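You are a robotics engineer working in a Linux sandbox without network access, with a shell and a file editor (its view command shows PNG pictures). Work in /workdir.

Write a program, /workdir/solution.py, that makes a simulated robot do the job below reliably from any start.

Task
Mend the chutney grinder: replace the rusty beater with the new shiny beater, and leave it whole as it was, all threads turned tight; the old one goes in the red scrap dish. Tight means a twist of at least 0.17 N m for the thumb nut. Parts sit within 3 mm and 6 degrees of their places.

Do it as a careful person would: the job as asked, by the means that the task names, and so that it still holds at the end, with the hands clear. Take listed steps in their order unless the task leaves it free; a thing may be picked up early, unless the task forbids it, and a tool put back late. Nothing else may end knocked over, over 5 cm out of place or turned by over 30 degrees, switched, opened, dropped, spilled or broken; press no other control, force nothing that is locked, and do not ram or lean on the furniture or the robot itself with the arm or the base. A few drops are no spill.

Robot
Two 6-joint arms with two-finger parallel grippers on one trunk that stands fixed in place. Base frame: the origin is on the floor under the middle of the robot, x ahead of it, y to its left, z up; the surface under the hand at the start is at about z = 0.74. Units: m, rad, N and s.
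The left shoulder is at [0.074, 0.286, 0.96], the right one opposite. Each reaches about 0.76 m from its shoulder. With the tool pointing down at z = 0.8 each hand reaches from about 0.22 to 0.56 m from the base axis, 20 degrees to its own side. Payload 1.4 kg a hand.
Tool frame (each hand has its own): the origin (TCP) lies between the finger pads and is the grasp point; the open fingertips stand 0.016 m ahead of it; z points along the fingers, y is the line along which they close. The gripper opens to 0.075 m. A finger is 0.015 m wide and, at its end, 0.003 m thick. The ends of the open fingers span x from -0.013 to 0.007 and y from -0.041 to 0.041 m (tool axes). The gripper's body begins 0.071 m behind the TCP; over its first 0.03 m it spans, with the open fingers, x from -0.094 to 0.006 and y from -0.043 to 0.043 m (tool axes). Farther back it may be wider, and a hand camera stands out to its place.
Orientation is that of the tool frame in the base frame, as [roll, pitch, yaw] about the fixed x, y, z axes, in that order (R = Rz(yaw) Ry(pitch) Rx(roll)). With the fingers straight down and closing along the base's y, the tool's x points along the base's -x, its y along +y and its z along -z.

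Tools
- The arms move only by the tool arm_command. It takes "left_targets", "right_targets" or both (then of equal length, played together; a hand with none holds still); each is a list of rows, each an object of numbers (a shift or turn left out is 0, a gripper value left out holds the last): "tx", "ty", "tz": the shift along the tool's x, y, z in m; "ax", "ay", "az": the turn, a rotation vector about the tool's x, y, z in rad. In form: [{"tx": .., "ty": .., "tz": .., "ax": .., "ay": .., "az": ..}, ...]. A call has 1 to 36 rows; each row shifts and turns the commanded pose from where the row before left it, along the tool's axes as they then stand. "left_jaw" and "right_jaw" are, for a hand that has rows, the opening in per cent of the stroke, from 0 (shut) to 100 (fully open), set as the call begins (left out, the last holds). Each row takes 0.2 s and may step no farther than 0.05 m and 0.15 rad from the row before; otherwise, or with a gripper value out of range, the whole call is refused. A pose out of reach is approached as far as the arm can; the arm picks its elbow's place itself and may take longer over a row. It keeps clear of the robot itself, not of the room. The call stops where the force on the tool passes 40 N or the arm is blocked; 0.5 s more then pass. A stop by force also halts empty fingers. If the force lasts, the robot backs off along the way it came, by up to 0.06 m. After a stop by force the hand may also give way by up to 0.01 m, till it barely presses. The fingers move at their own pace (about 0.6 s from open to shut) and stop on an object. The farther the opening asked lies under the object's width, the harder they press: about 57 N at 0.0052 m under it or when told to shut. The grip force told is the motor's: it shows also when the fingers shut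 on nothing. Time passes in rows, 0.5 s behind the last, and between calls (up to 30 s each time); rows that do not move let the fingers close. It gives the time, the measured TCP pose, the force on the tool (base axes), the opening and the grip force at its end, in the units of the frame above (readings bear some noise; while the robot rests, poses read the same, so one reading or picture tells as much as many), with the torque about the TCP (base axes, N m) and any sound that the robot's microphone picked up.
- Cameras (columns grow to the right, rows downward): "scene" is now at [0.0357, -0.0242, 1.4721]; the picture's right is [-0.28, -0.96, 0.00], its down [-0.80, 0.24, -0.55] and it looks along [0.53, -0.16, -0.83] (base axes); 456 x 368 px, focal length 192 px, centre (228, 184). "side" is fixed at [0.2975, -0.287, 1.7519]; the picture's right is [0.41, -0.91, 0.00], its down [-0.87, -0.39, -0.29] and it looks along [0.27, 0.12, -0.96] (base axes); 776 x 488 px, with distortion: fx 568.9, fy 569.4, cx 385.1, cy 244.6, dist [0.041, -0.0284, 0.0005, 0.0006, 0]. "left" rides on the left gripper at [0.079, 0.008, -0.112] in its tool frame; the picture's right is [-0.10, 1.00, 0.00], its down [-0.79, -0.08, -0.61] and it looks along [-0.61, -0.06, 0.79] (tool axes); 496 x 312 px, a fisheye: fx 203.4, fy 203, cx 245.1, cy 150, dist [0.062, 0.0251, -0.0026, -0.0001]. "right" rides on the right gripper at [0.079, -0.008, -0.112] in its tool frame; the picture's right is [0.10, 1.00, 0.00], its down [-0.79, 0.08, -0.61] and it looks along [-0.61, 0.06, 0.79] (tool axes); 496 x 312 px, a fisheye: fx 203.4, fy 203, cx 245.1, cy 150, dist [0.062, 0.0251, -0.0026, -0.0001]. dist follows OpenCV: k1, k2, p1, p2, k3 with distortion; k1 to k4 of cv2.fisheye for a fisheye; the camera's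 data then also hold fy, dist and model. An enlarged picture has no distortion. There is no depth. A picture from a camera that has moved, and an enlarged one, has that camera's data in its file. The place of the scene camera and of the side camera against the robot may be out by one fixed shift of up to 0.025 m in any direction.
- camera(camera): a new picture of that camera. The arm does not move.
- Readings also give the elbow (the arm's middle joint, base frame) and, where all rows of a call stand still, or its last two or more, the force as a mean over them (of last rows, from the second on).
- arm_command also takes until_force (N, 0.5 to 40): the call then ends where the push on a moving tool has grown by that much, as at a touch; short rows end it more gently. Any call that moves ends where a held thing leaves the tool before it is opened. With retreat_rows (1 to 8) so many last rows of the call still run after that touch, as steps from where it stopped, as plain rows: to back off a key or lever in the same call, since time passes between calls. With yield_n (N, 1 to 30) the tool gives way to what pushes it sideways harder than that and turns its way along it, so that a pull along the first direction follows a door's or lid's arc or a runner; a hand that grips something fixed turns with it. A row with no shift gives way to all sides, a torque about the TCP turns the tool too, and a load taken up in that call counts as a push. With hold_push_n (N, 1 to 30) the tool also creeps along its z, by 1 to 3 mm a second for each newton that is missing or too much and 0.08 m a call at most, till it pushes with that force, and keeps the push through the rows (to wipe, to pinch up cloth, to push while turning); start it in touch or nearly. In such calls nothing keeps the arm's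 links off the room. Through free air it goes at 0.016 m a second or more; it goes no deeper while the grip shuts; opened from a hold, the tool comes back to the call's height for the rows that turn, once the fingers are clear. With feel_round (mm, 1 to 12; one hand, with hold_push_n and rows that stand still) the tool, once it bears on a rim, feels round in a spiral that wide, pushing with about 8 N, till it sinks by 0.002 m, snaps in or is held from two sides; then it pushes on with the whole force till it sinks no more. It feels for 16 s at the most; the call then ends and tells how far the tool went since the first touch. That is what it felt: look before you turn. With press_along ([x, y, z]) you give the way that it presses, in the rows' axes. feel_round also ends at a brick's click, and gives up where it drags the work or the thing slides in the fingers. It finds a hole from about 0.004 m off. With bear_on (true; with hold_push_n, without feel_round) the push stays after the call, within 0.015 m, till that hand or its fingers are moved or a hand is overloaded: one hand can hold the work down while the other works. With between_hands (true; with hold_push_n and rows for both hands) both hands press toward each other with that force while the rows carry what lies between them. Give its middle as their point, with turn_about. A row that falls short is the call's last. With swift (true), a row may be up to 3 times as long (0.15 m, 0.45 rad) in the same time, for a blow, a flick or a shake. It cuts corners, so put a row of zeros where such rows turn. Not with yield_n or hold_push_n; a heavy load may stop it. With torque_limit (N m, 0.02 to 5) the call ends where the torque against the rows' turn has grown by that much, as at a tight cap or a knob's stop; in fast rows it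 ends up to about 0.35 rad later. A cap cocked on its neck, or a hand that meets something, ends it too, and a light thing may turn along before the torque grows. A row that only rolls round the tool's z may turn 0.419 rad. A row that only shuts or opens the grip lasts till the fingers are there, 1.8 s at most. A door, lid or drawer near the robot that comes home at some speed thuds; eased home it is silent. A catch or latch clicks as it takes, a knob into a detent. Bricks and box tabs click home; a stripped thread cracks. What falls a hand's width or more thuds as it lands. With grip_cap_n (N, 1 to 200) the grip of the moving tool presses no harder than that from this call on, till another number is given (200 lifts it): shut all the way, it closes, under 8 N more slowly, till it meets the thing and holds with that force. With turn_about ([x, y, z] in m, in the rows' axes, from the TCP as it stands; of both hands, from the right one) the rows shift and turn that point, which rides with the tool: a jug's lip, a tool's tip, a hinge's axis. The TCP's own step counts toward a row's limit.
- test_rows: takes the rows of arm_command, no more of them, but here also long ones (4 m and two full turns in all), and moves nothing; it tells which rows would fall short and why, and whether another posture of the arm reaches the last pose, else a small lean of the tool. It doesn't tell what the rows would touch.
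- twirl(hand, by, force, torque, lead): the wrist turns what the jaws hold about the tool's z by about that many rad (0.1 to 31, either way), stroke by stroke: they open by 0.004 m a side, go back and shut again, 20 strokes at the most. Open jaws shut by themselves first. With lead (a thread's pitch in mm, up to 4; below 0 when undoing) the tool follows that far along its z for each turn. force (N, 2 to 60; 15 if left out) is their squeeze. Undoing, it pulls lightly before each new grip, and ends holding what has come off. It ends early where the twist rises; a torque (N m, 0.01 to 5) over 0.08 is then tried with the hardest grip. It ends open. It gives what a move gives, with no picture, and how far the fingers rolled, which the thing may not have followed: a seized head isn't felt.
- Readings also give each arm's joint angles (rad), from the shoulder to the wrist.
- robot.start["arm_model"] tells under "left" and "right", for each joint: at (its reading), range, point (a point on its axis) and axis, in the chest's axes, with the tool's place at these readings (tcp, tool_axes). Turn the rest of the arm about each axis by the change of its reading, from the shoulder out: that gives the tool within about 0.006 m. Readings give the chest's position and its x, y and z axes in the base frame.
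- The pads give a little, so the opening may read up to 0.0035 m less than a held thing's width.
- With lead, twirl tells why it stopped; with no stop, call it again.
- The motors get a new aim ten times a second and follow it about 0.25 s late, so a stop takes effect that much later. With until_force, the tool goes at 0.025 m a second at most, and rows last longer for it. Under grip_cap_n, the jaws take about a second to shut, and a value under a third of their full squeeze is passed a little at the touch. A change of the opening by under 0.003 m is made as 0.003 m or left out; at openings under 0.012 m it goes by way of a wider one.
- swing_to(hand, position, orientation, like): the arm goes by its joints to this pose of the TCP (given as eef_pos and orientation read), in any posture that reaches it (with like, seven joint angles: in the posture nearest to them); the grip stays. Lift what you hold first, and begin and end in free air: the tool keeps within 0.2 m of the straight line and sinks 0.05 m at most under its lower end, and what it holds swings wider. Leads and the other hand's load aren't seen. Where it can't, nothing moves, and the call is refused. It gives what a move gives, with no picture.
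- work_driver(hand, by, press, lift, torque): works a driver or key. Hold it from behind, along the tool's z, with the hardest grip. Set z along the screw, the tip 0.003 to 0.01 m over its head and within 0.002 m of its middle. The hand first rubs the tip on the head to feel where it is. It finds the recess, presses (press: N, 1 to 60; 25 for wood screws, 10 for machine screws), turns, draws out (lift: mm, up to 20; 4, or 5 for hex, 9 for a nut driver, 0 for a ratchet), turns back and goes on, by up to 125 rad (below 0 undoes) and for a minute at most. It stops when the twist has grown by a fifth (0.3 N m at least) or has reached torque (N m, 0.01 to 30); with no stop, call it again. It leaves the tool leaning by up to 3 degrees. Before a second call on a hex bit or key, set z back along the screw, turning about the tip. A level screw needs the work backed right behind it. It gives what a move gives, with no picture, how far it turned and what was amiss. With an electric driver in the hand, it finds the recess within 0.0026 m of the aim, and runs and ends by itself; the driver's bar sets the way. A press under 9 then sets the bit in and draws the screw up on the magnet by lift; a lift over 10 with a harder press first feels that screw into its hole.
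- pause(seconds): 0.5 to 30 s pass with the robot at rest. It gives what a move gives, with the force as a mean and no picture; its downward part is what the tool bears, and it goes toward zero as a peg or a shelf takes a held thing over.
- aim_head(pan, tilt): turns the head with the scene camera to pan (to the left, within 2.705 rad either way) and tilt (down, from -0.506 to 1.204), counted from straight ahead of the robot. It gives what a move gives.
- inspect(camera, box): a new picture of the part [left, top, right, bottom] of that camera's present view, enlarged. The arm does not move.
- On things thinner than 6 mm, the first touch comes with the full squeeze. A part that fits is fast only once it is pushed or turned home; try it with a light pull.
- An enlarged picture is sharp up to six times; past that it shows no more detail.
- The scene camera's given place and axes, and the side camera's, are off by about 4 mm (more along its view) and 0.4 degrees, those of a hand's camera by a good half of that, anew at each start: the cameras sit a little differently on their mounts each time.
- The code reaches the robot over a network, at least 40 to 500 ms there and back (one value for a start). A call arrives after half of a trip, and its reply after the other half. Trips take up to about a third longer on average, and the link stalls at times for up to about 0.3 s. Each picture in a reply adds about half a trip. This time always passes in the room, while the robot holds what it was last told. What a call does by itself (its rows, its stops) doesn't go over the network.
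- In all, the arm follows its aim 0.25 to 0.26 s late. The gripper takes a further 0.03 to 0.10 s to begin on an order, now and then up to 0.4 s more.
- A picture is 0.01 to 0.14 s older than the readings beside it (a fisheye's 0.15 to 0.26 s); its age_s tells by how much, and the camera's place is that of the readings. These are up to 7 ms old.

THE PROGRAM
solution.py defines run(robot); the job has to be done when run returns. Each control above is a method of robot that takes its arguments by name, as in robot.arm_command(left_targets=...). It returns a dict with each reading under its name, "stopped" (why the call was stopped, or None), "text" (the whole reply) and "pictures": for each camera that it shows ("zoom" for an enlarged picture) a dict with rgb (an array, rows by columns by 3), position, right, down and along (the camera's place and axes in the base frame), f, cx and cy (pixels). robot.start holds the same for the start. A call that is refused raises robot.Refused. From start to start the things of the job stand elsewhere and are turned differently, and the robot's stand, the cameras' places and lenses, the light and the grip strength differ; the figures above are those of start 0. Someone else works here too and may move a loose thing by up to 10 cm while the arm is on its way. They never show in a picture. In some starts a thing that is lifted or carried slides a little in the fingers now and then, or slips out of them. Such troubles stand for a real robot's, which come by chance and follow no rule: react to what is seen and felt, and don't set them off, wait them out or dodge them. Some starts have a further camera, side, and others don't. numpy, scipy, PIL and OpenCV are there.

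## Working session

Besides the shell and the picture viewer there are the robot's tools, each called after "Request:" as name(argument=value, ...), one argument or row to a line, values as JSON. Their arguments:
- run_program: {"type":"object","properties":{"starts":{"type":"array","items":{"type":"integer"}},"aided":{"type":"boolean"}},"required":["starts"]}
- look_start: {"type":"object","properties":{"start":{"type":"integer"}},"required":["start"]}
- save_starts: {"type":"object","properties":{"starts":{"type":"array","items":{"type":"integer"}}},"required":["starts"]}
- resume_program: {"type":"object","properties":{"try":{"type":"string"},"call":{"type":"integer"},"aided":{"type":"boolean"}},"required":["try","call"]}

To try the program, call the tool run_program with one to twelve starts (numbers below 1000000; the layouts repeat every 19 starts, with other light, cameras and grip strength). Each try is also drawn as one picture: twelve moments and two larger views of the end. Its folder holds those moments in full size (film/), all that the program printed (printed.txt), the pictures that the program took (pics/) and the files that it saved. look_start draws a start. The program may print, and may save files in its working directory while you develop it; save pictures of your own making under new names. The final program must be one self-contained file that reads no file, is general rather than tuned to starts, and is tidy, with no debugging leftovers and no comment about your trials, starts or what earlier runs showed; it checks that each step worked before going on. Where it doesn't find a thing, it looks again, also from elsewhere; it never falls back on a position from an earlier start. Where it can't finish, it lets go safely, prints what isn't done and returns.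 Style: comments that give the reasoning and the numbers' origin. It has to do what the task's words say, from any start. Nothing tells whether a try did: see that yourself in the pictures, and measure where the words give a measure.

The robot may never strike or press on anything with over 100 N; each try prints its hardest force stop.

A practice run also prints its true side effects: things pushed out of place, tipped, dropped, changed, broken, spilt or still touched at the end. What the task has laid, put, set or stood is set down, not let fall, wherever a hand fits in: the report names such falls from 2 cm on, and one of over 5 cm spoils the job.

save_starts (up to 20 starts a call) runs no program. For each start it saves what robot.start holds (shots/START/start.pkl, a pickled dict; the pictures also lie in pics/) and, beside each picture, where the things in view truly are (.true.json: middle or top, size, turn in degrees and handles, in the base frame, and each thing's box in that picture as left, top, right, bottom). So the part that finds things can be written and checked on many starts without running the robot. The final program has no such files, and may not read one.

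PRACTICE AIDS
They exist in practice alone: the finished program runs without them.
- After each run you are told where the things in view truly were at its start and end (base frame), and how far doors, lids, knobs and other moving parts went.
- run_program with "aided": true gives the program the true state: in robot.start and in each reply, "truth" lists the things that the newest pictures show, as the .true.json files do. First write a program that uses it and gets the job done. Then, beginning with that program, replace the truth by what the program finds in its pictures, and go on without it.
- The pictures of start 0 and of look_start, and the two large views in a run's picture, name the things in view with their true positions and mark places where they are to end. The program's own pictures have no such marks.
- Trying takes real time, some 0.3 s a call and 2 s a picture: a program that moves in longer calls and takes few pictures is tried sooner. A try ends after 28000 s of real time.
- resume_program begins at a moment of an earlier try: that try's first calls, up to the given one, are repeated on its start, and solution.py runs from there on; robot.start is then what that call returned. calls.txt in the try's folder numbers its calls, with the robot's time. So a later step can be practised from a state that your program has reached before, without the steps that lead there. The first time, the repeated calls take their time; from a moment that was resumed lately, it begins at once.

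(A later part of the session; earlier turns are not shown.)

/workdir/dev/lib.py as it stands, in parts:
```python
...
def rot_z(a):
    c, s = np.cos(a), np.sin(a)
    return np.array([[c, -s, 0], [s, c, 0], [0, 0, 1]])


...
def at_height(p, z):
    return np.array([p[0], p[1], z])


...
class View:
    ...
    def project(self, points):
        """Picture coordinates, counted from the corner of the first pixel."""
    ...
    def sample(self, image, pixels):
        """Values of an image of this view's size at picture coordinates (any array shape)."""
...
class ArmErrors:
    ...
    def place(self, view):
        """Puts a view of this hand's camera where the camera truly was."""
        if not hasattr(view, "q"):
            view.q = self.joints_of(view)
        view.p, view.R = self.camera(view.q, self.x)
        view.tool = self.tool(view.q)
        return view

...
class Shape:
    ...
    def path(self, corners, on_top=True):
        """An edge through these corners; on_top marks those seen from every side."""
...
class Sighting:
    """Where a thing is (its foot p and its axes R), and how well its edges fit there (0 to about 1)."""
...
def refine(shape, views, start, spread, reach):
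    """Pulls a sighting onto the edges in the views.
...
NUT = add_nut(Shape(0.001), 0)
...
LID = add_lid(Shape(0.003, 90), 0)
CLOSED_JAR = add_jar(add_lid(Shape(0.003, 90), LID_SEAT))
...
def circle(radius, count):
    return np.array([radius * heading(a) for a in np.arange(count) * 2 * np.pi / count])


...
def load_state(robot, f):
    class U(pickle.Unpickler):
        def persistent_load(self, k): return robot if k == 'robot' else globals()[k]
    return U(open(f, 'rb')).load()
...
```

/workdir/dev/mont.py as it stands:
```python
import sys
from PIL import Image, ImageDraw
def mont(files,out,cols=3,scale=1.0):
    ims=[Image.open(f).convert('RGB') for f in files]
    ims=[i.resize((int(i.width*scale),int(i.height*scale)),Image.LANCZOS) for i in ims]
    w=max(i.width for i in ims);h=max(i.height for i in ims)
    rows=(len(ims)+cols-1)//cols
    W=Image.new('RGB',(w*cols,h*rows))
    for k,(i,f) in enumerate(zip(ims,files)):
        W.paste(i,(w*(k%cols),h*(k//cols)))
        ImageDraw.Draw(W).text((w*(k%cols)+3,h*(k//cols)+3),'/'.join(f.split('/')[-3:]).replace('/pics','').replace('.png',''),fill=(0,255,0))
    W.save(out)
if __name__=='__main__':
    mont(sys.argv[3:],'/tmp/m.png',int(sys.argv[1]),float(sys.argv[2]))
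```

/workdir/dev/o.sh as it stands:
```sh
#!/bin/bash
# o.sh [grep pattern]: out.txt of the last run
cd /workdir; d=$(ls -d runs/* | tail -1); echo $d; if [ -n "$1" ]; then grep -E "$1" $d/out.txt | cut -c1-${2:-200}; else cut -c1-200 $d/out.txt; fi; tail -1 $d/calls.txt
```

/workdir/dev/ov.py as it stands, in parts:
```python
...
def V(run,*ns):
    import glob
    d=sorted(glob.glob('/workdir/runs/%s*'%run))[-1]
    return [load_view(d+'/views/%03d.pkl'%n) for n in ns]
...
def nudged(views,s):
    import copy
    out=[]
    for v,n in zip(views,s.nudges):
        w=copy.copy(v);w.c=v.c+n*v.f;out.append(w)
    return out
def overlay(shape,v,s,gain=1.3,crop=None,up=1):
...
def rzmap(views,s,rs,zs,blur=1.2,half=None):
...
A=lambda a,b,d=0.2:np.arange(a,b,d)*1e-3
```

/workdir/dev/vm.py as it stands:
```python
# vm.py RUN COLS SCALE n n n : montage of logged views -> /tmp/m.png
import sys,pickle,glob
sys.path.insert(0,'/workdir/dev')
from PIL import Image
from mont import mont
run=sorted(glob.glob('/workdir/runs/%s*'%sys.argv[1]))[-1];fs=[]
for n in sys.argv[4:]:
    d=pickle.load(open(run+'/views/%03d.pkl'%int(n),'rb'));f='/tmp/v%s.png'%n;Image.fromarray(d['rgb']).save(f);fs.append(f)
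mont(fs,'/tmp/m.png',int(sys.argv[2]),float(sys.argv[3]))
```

Request:
run_program(
  starts=[5],
  aided=true,
)

```text
start 5: the program ran to its end; ended at 187 s after 122 calls; force stops 1, the hardest at 43 N; side effects: none; picture: runs/036_start5/film.png
truly, at the start (base frame, m): chutney jar middle [0.395, -0.019, 0.795], turned -72.0 degrees; shiny beater middle [0.578, -0.137, 0.749], turned -78.0 degrees; sealing collar middle [0.388, 0.003, 0.813], turned -72.0 degrees; thumb nut middle [0.388, 0.003, 0.827], turned -72.0 degrees; chutney jar lid middle [0.393, -0.013, 0.864], turned -72.0 degrees; rusty beater middle [0.388, 0.003, 0.799], turned -72.0 degrees; scrap dish top [0.612, -0.295, 0.744], turned -92.0 degrees; brass tray middle [0.398, -0.333, 0.748], turned -90.0 degrees; filter lid middle [0.323, 0.262, 0.753], turned -90.0 degrees; filter pot middle [0.423, 0.257, 0.775], turned -90.0 degrees; pressing disc middle [0.328, 0.362, 0.769], turned -90.0 degrees; pierced cup middle [0.423, 0.362, 0.773], turned -90.0 degrees; red scrap dish middle [0.612, -0.295, 0.751], turned -92.0 degrees
truly, at the end (base frame, m): chutney jar middle [0.397, -0.018, 0.795], turned -74.0 degrees; shiny beater middle [0.436, -0.275, 0.753], turned -89.0 degrees; sealing collar middle [0.391, 0.004, 0.813], turned -74.0 degrees; thumb nut middle [0.391, 0.004, 0.827], turned -74.0 degrees; chutney jar lid middle [0.395, -0.012, 0.864], turned -74.0 degrees; rusty beater middle [0.391, 0.004, 0.799], turned -74.0 degrees; pressing disc middle [0.328, 0.362, 0.769], turned -90.0 degrees; filter lid middle [0.323, 0.262, 0.753], turned -90.0 degrees; filter pot middle [0.423, 0.257, 0.775], turned -90.0 degrees; pierced cup middle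 [0.423, 0.362, 0.773], turned -90.0 degrees; leaflet middle [0.757, 0.009, 0.889], turned -80.0 degrees; brass tray middle [0.398, -0.333, 0.748], turned -90.0 degrees; red gift box right inner wall middle [0.393, 0.568, 0.741], turned to 0.0 degrees (shut 90.0, open 0.0); red gift box right wall top middle [0.393, 0.605, 0.741], turned to 0.0 degrees (shut 90.0, open 0.0); red scrap dish middle [0.612, -0.295, 0.751], turned -92.0 degrees; red gift box right front ear middle [0.304, 0.655, 0.741], turned to -0.0 degrees (shut 90.0, open 0.0)
truly, parts that move: red gift box right inner wall turns from 90 (shut) to 0 (open) degrees: 0 at the start, 0 to 0 on the way, 0 at the end; red gift box right wall top turns from 90 (shut) to 0 (open) degrees: 0 at the start, 0 to 0 on the way, 0 at the end; red gift box right front ear turns from 90 (shut) to 0 (open) degrees: -0 at the start, -0 to -0 on the way, -0 at the end; red gift box right outer wall turns from 90 (shut) to 0 (open) degrees: -0 at the start, -0 to -0 on the way, -0 at the end
failed at bring the jar between the hands  tray[1] + 0.22), 0]), WORK_YAW)
    ~~~~~~~~~~~~~~^^^^^^^^^^^^^^^^^^^^^^^^^^^^^^^^^^^^^^^^^^^^^^^^^^^^^^^^^^^^^^^^^^^^^^^^^^^^^^^^^
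  File "solution.py", line 1449, in slide_jar
    raise Failed("the jar doesn't slide to where it should")
<run_path>.Failed: the jar doesn't slide to where it should
```

```bash
cd /workdir; dev/o.sh '^(S|STEP|calib|ERR|jar|twist|DONE)' 200
```

```text
runs/036_start5
STEP 0 look round t0.0 cpu 1
calibration left 2280 [-0.    1.27 -0.48  0.53 -0.96 -2.97] [-0.0029  0.      0.0009  0.0008  0.0009  0.    ]
S r v- jar [0.3833 0.0035 0.7459] y-74 t0.6 fit [0.64, 0.6, 0.59] dguess  dtrue [-4.6  0.6  6.4] y-2 t0
calibration right 3255 [-0.    0.76 -0.51 -4.2  -1.34  0.66] [-0.0008  0.0027 -0.0018  0.0016  0.0021 -0.0008]
S r v- jar [ 0.3849 -0.0079  0.7449] y-73 t0.4 fit [0.64, 0.59, 0.58] dguess [  1.5 -11.4  -1. ] dtrue [ -3.  -10.8   5.4] y-1 t0
S r v- tray [ 0.4008 -0.3447  0.7321] y1 t0.2 fit [1.0, 0.81, 0.81] dguess  dtrue [  2.8 -11.7  -7.9] y-89 t0
S r v- scrap dish [ 0.6185 -0.3031  0.7258] y-1 t0.1 fit [0.93, 0.57, 0.56] dguess  dtrue [  6.5  -8.1 -14.2] y-89 t0
STEP 1 lay the shiny beater ready t77.0 cpu 21
S r v- shiny beater [ 0.52   -0.2307  0.74  ] y90 t0.0 fit [0.15, 0.15, 0.15, 0.14] dguess  dtrue [-58.  -93.7   0. ] y-12 t0
S r v25 shiny beater [ 0.4826 -0.2274  0.7399] y-2 t0.0 fit [0.28, 0.27, 0.27] dguess [-37.4   3.4  -0.1] dtrue [-95.4 -90.4  -0.1] y76 t0
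S r v26 shiny beater [ 0.5245 -0.4655  0.7403] y89 t0.0 fit [0.26, 0.24, 0.22] dguess [  2.5 -12.8   0.3] dtrue [ -53.5 -328.5    0.3] y-13 t0
S r v27 shiny beater [ 0.4755 -0.2211  0.7399] y0 t0.0 fit [0.27, 0.27, 0.27] dguess [-38.5   5.6  -0.1] dtrue [-102.5  -84.1   -0.1] y78 t0
S r v28 shiny beater [ 0.5787 -0.1443  0.7353] y102 t0.3 fit [0.75, 0.45, 0.29] dguess [ 6.7  2.4 -4.7] dtrue [ 0.7 -7.3 -4.7] y0 t0
S r v29 shiny beater [ 0.5801 -0.1461  0.734 ] y102 t0.4 fit [0.74, 0.45, 0.3] dguess [ 1.4 -1.7 -1.4] dtrue [ 2.1 -9.1 -6. ] y0 t0
S r v30 shiny beater* [ 0.438  -0.2856  0.7699] y92 t0.8 fit [0.7] dguess [ 0.6 -0.   0.7] dtrue [ 2.  -8.6 -5.1] y1 t1
STEP 2 bring the jar between the hands t123.9 cpu 27
jar move right False 3.141592653589793 0.25 [ 0.3849 -0.0079  0.    ] -1.2767979749855618 -> [ 0.41 -0.09  0.  ] -3.961897402027128
S r v31 jar [ 0.3854 -0.0058  0.7386] y82 t0.5 fit [0.56, 0.54, 0.51] dguess [ 0.6  2.1 -1.4] dtrue [-2.5 -8.7 -0.9] y-26 t0
jar move right False 0 0.25 [ 0.3854 -0.0058  0.    ] -4.854410952653893 -> [ 0.41 -0.09  0.  ] -3.961897402027128
S r v32 jar [ 0.3872 -0.0041  0.7381] y-72 t0.4 fit [0.62, 0.49, 0.43] dguess [ 1.8  1.7 -0.6] dtrue [-0.7 -7.  -1.4] y-0 t0
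jar move right False 3.141592653589793 0.25 [ 0.3872 -0.0041  0.    ] -1.2614864458602026 -> [ 0.41 -0.09  0.  ] -3.961897402027128
S r v33 jar [ 0.3885 -0.0022  0.7337] y98 t0.2 fit [0.48, 0.47, 0.43] dguess [ 1.3  1.9 -4.4] dtrue [ 0.7 -5.  -5.8] y-10 t0
jar move right False 0 0.25 [ 0.3885 -0.0022  0.    ] -4.575977794517597 -> [ 0.41 -0.09  0.  ] -3.961897402027128
S r v34 jar [ 0.3888 -0.0009  0.7327] y54 t0.1 fit [0.46, 0.45, 0.43] dguess [ 0.3  1.2 -1. ] dtrue [ 1.  -3.8 -6.8] y-54 t0
jar move right False 0 0.25 [ 0.3888 -0.0009  0.    ] 0.9499215228957367 -> [ 0.4065 -0.0752  0.    ] -0.6873514520785515
S r v35 jar [ 0.388  -0.005   0.7379] y-72 t0.2 fit [0.63, 0.49, 0.38] dguess [-0.8 -4.1  5.2] dtrue [ 0.1 -7.9 -1.6] y-0 t0
jar move right False 3.141592653589793 0.25 [ 0.388 -0.005  0.   ] -1.2588819266789417 -> [ 0.41 -0.09  0.  ] -3.961897402027128
S r v36 jar [ 0.3884 -0.0014  0.7337] y94 t0.2 fit [0.49, 0.46, 0.42] dguess [ 0.4  3.6 -4.2] dtrue [ 0.5 -4.3 -5.8] y-14 t0
jar move right False 0 0.25 [ 0.3884 -0.0014  0.    ] -4.644305815487442 -> [ 0.41 -0.09  0.  ] -3.961897402027128
S r v37 jar [ 0.3896 -0.0015  0.7326] y59 t0.2 fit [0.47, 0.43, 0.35] dguess [ 1.2 -0.1 -1.1] dtrue [ 1.7 -4.4 -6.9] y-49 t0
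jar move right False 0 0.25 [ 0.3896 -0.0015  0.    ] 1.0235362130966084 -> [ 0.41 -0.09  0.  ] -1.0537277932049482
S r v38 jar [ 0.3924 -0.0026  0.7326] y-74 t0.1 fit [0.54, 0.47, 0.45] dguess [ 2.7 -1.1 -0. ] dtrue [ 4.5 -5.5 -6.9] y-2 t0
jar move right False 3.141592653589793 0.25 [ 0.3924 -0.0026  0.    ] -1.2971148413232503 -> [ 0.41 -0.09  0.  ] -3.961897402027128
S r v39 jar [ 0.3837 -0.0021  0.7329] y-125 t0.1 fit [0.42, 0.41, 0.39] dguess [-8.6  0.6  0.4] dtrue [-4.2 -4.9 -6.6] y-53 t0
S r v40 jar [ 0.3763 -0.0207  0.7406] y-75 t0.7 fit [0.43, 0.41, 0.39] dguess [-16.  -18.1   0.6] dtrue [-11.6 -23.6   1.1] y-3 t0
S r v41 jar [ 0.3882 -0.0083  0.739 ] y-62 t0.4 fit [0.49, 0.47, 0.39] dguess [-4.2 94.3 -1. ] dtrue [ -2.5 -12.4  -0.5] y12 t0
jar move right False 3.141592653589793 0.25 [ 0.3882 -0.0083  0.    ] -1.076462921622562 -> [ 0.41 -0.09  0.  ] -3.961897402027128
S r v42 jar [ 0.3884 -0.0044  0.7388] y-72 t0.8 fit [0.57, 0.52, 0.52] dguess [ 0.2  3.8 -0.2] dtrue [-2.3 -8.6 -0.7] y2 t0
ERROR Traceback (most recent call last):
122 186.5 s inspect
```

```bash
cd /workdir && grep -n -B3 -A1 "stopped\|force on" runs/036_start5/out.txt | cut -c1-330 | head -20; python3 dev/vm.py 036 3 0.9 31 32 33 35 40 42
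```

```text
148-  view 40 r
149-S r v40 jar [ 0.3763 -0.0207  0.7406] y-75 t0.7 fit [0.43, 0.41, 0.39] dguess [-16.  -18.1   0.6] dtrue [-11.6 -23.6   1.1] y-3 t0
150-  . r t175.3 n1 {'swing': 1} [ 0.3767 -0.0142  0.8834] e [25.1 17.  24.1] [ 4.2 -7.3  1.3] F [-3.5 -0.5 35.7] T [-0.19 -0.7   0.05] w 0.0396 g 0.0 
151:  . r t177.0 n8  [ 0.3995 -0.031   0.8957] e [25.9 75.9 27.9] [18.2 -9.6  1.3] F [ 0.1 -0.3  0.5] T [ 0.09  0.   -0.03] w 0.04 g 0.2 ['stopped in row 6 (right hand): the force on the tool passed its limit at 43 N (the readings are from after the stop); the commanded pose is now the measured one']
152-  . r t177.8 n1 {'swing': 1} [ 0.399  -0.0323  0.8947] e [-0.5 -1.3 -1. ] [-0.3 -0.2  0.2] F [ 1.3  1.  -1.3] T [-0.02 -0.01  0.02] w 0.04 g 0.1 
```

View /tmp/m.png

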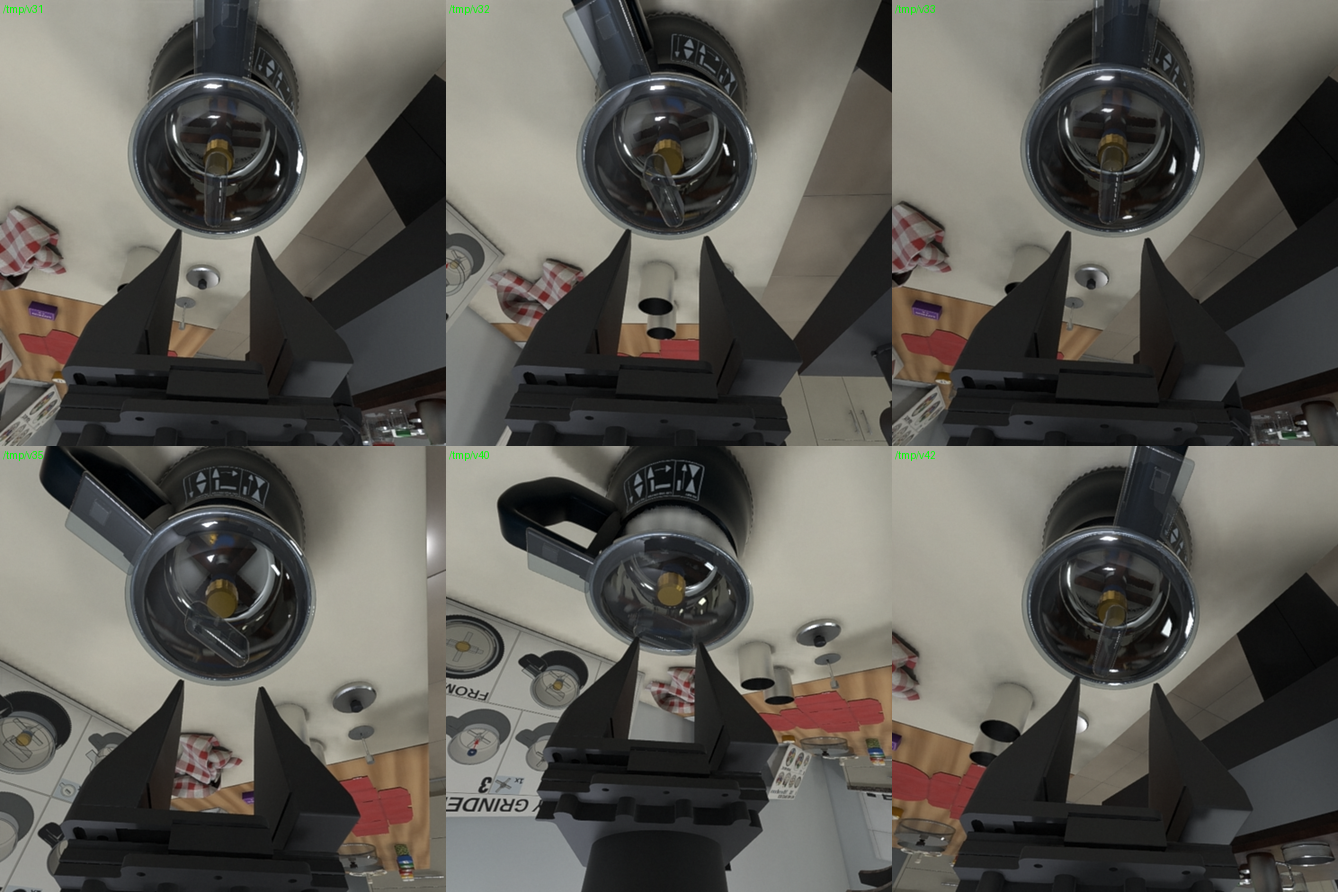

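```bash
cd /workdir && cat > /tmp/j1.py <<'E'
import sys; sys.path.insert(0,'/workdir/dev')
from ov import *
vs=V('036',31,32,34,35,37,38)
s0=Sighting([0.3895,-0.0055,0.734+0.104],rot_z(np.radians(-72)))
s=refine(LID,vs,s0,[.003,.003,.003,.004,.004,.03],0.003);print(s.p,np.degrees(s.yaw),s.fit,s.nudges.round(4))
nut=refine(NUT,vs,Sighting([0.3895,-0.0055,0.812],np.eye(3)),[.003,.003,.003,.004,.004,.03],0.003);print('nut',nut.p,nut.fit)
j=Sighting(at_height(s.p,nut.p[2]-0.078),s.R);j.nudges=s.nudges
ws=nudged(vs,s)
rs,zs=A(40,76,0.3),A(-5,125,0.5)
M=rzmap(ws,j,rs,zs,blur=0.8)
pk=np.argwhere((M==ndimage.maximum_filter(M,5))&(M>0.2));pk=sorted(pk,key=lambda k:-M[tuple(k)])[:16]
print(' '.join('(r%.1f z%.1f %.2f)'%(rs[b]*1e3,zs[a]*1e3,M[a,b]) for a,b in pk))
fs=[overlay(CLOSED_JAR,v,j,crop=(0.1,0.09)) for v in ws]
mont(fs,'/tmp/m.png',3,1.0)
E
python3 /tmp/j1.py
```

```text
[ 0.3873 -0.0053  0.8414] -71.85748084747499 0.6351031564649631 [[-0.002  -0.0022]
 [ 0.0022  0.0036]
 [ 0.0006  0.0004]
 [-0.0026  0.0027]
 [-0.0025 -0.0023]
 [-0.005   0.0025]]
nut [ 0.387  -0.0056  0.8151] 0.5929305877142721
(r62.2 z113.5 0.74) (r57.7 z111.0 0.68) (r57.7 z109.5 0.68) (r60.7 z107.5 0.67) (r50.5 z111.0 0.66) (r54.1 z115.5 0.50) (r59.2 z100.0 0.48) (r51.1 z118.5 0.48) (r52.0 z117.5 0.48) (r55.3 z121.0 0.47) (r56.5 z103.0 0.47) (r46.0 z58.0 0.46) (r42.4 z51.0 0.46) (r43.3 z49.0 0.44) (r50.5 z104.0 0.44) (r48.1 z122.0 0.43)
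```

View /tmp/m.png

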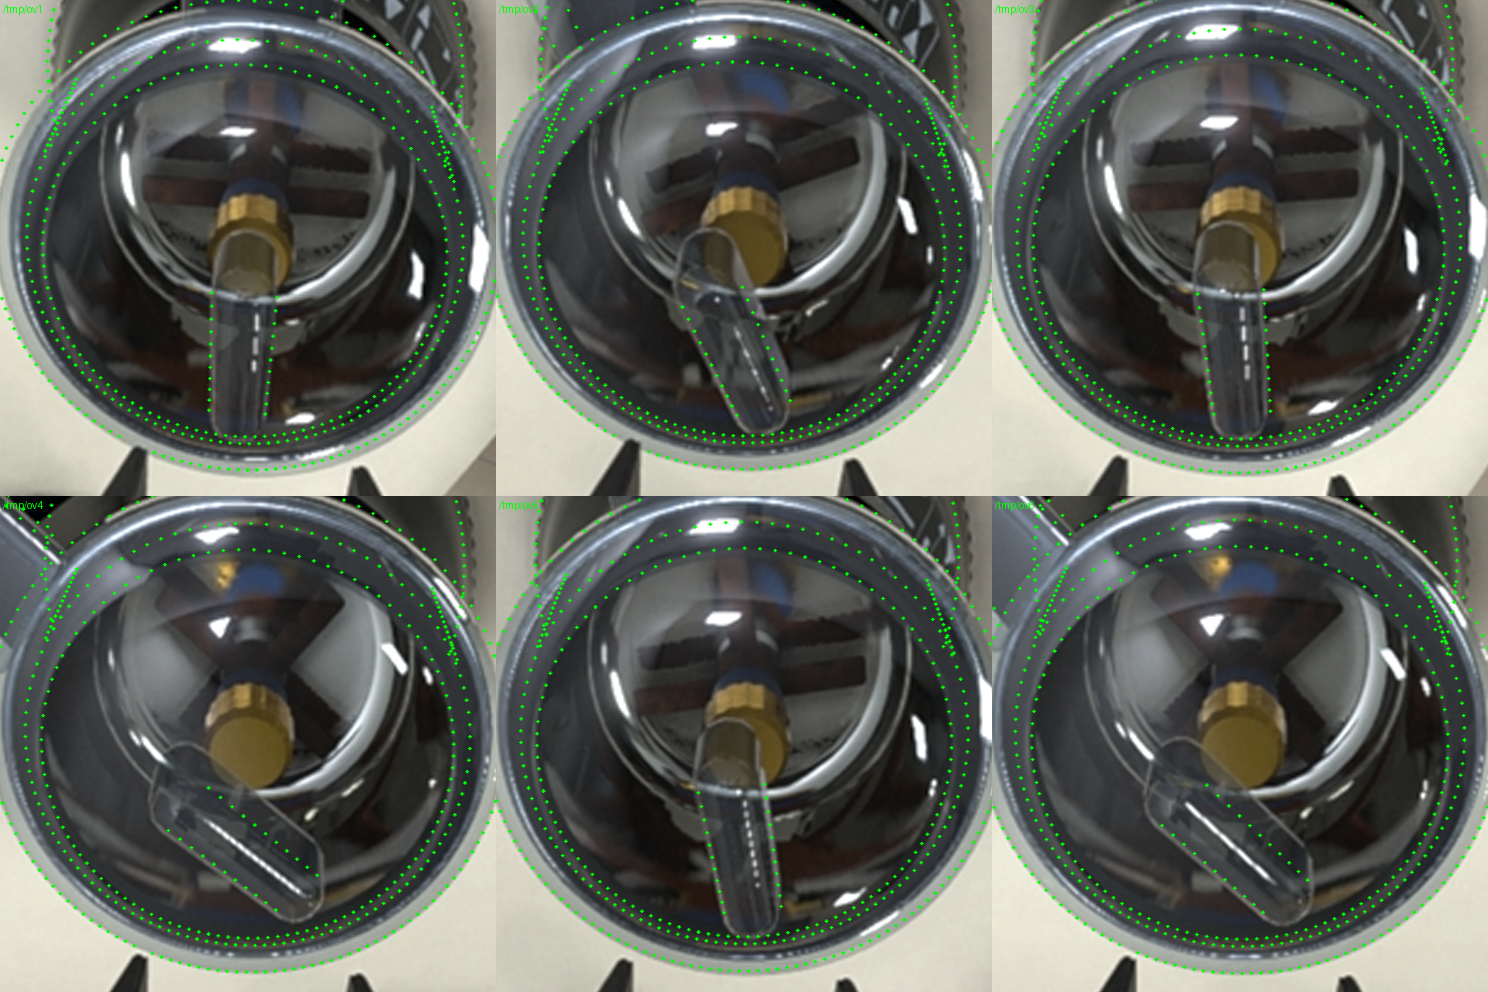

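```bash
cd /workdir && cat > /tmp/j2.py <<'E'
import sys; sys.path.insert(0,'/workdir/dev')
from ov import *
fs=[]
for n in (35,41,13,14,16,19,20,21,3):
    v=V('036',n)[0]
    p=np.array([0.3873,-0.0053,0.7373]) if n<40 else np.array([0.3903,-0.0043,0.7373])
    y=-72 if n<40 else -74
    if 12<n<25:
        job=load_state(None,'/workdir/runs/036_start5/state_01.pkl')[2];job.right.errors.place(v)
    if n<13:
        job.left.errors.place(v);p=np.array([0.3853,0.0035,0.7373])
    fs.append(overlay(CLOSED_JAR,v,Sighting(p,rot_z(np.radians(y))),crop=(0.15,0.07)))
mont(fs,'/tmp/m.png',3,0.9)
E
python3 /tmp/j2.py
```

```text
(no output)
```

View /tmp/m.png

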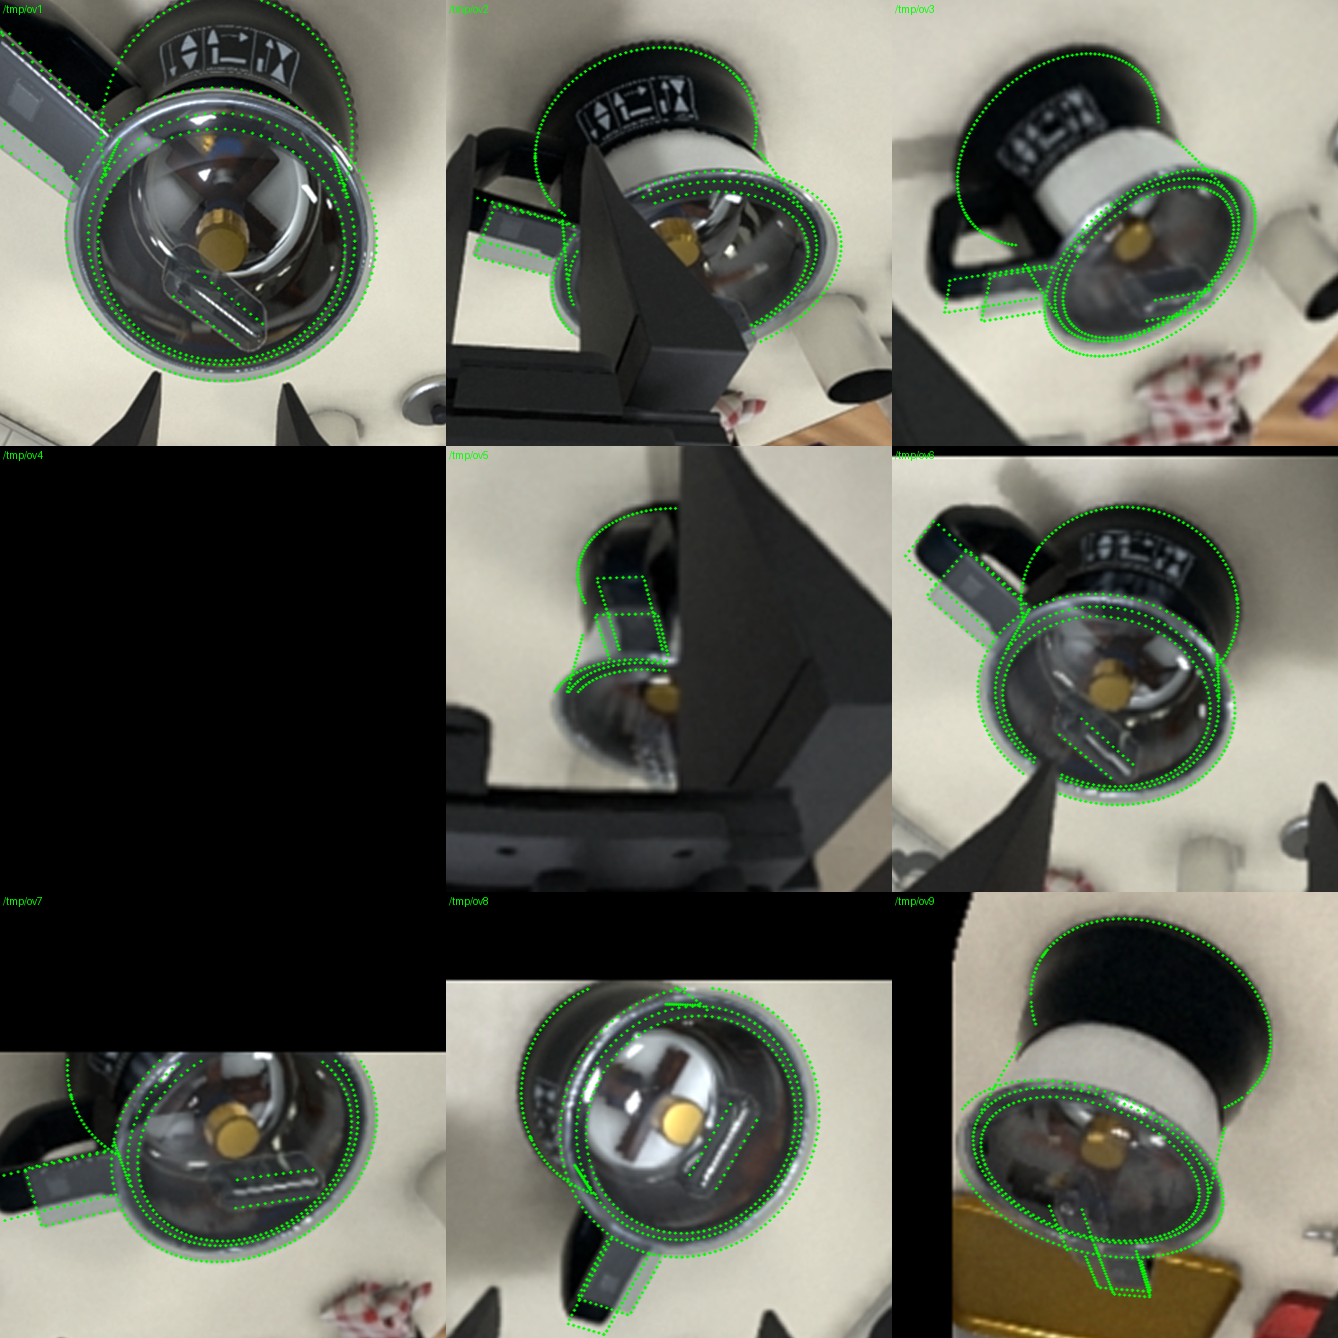

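```bash
cd /workdir && cat > /tmp/j3.py <<'E'
import sys; sys.path.insert(0,'/workdir/dev')
from ov import *
job=load_state(None,'/workdir/runs/036_start5/state_01.pkl')[2]
fs=[]
for n,ys in ((13,(-.009,.009)),(40,(-.009,.009)),(19,(-.009,.009))):
  v=V('036',n)[0]
  if n<25: job.right.errors.place(v)
  p=np.array([0.3873,-0.0053,0.7373]);y=-72
  s=refine(CLOSED_JAR,[v],Sighting(p,rot_z(np.radians(y))),[.004,.004,.001,.003,.003,.03],0.006);print(s.p,np.degrees(s.yaw),(v.p-s.p)@s.R)
  for yy in ys:
    xs=np.arange(0.03,0.13,0.00022);zs=np.arange(0.125,0.015,-0.00022)
    P=s.p+np.stack(np.broadcast_arrays(xs[None,:],yy,zs[:,None]),-1)@s.R.T
    im=np.clip(v.sample(v.rgb.astype(np.float32),v.project(P))**0.7*6,0,255).astype(np.uint8)
    for x in np.arange(.03,.131,.01):
        for z in np.arange(.02,.125,.01):
            cv2.circle(im,(int((x-.03)/.00022),int((.125-z)/.00022)),2,(255,0,0) if round(x*100)%5==0 and round(z*100)%5==0 else (0,255,0),-1)
    f='/tmp/h%d_%d.png'%(n,yy*1e3);Image.fromarray(im).save(f);fs.append(f)
mont(fs[::2]+fs[1::2],'/tmp/m.png',3,1.0)
E
python3 /tmp/j3.py
```

```text
[ 0.384  -0.0085  0.7381] -73.63325434418698 [ 0.2396 -0.2456  0.3571]
[ 0.3887 -0.006   0.7357] -70.7175612418085 [ 0.0541 -0.1196  0.2227]
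[ 0.3855 -0.0063  0.7399] -72.89444506057785 [ 0.0926 -0.1227  0.3111]
```

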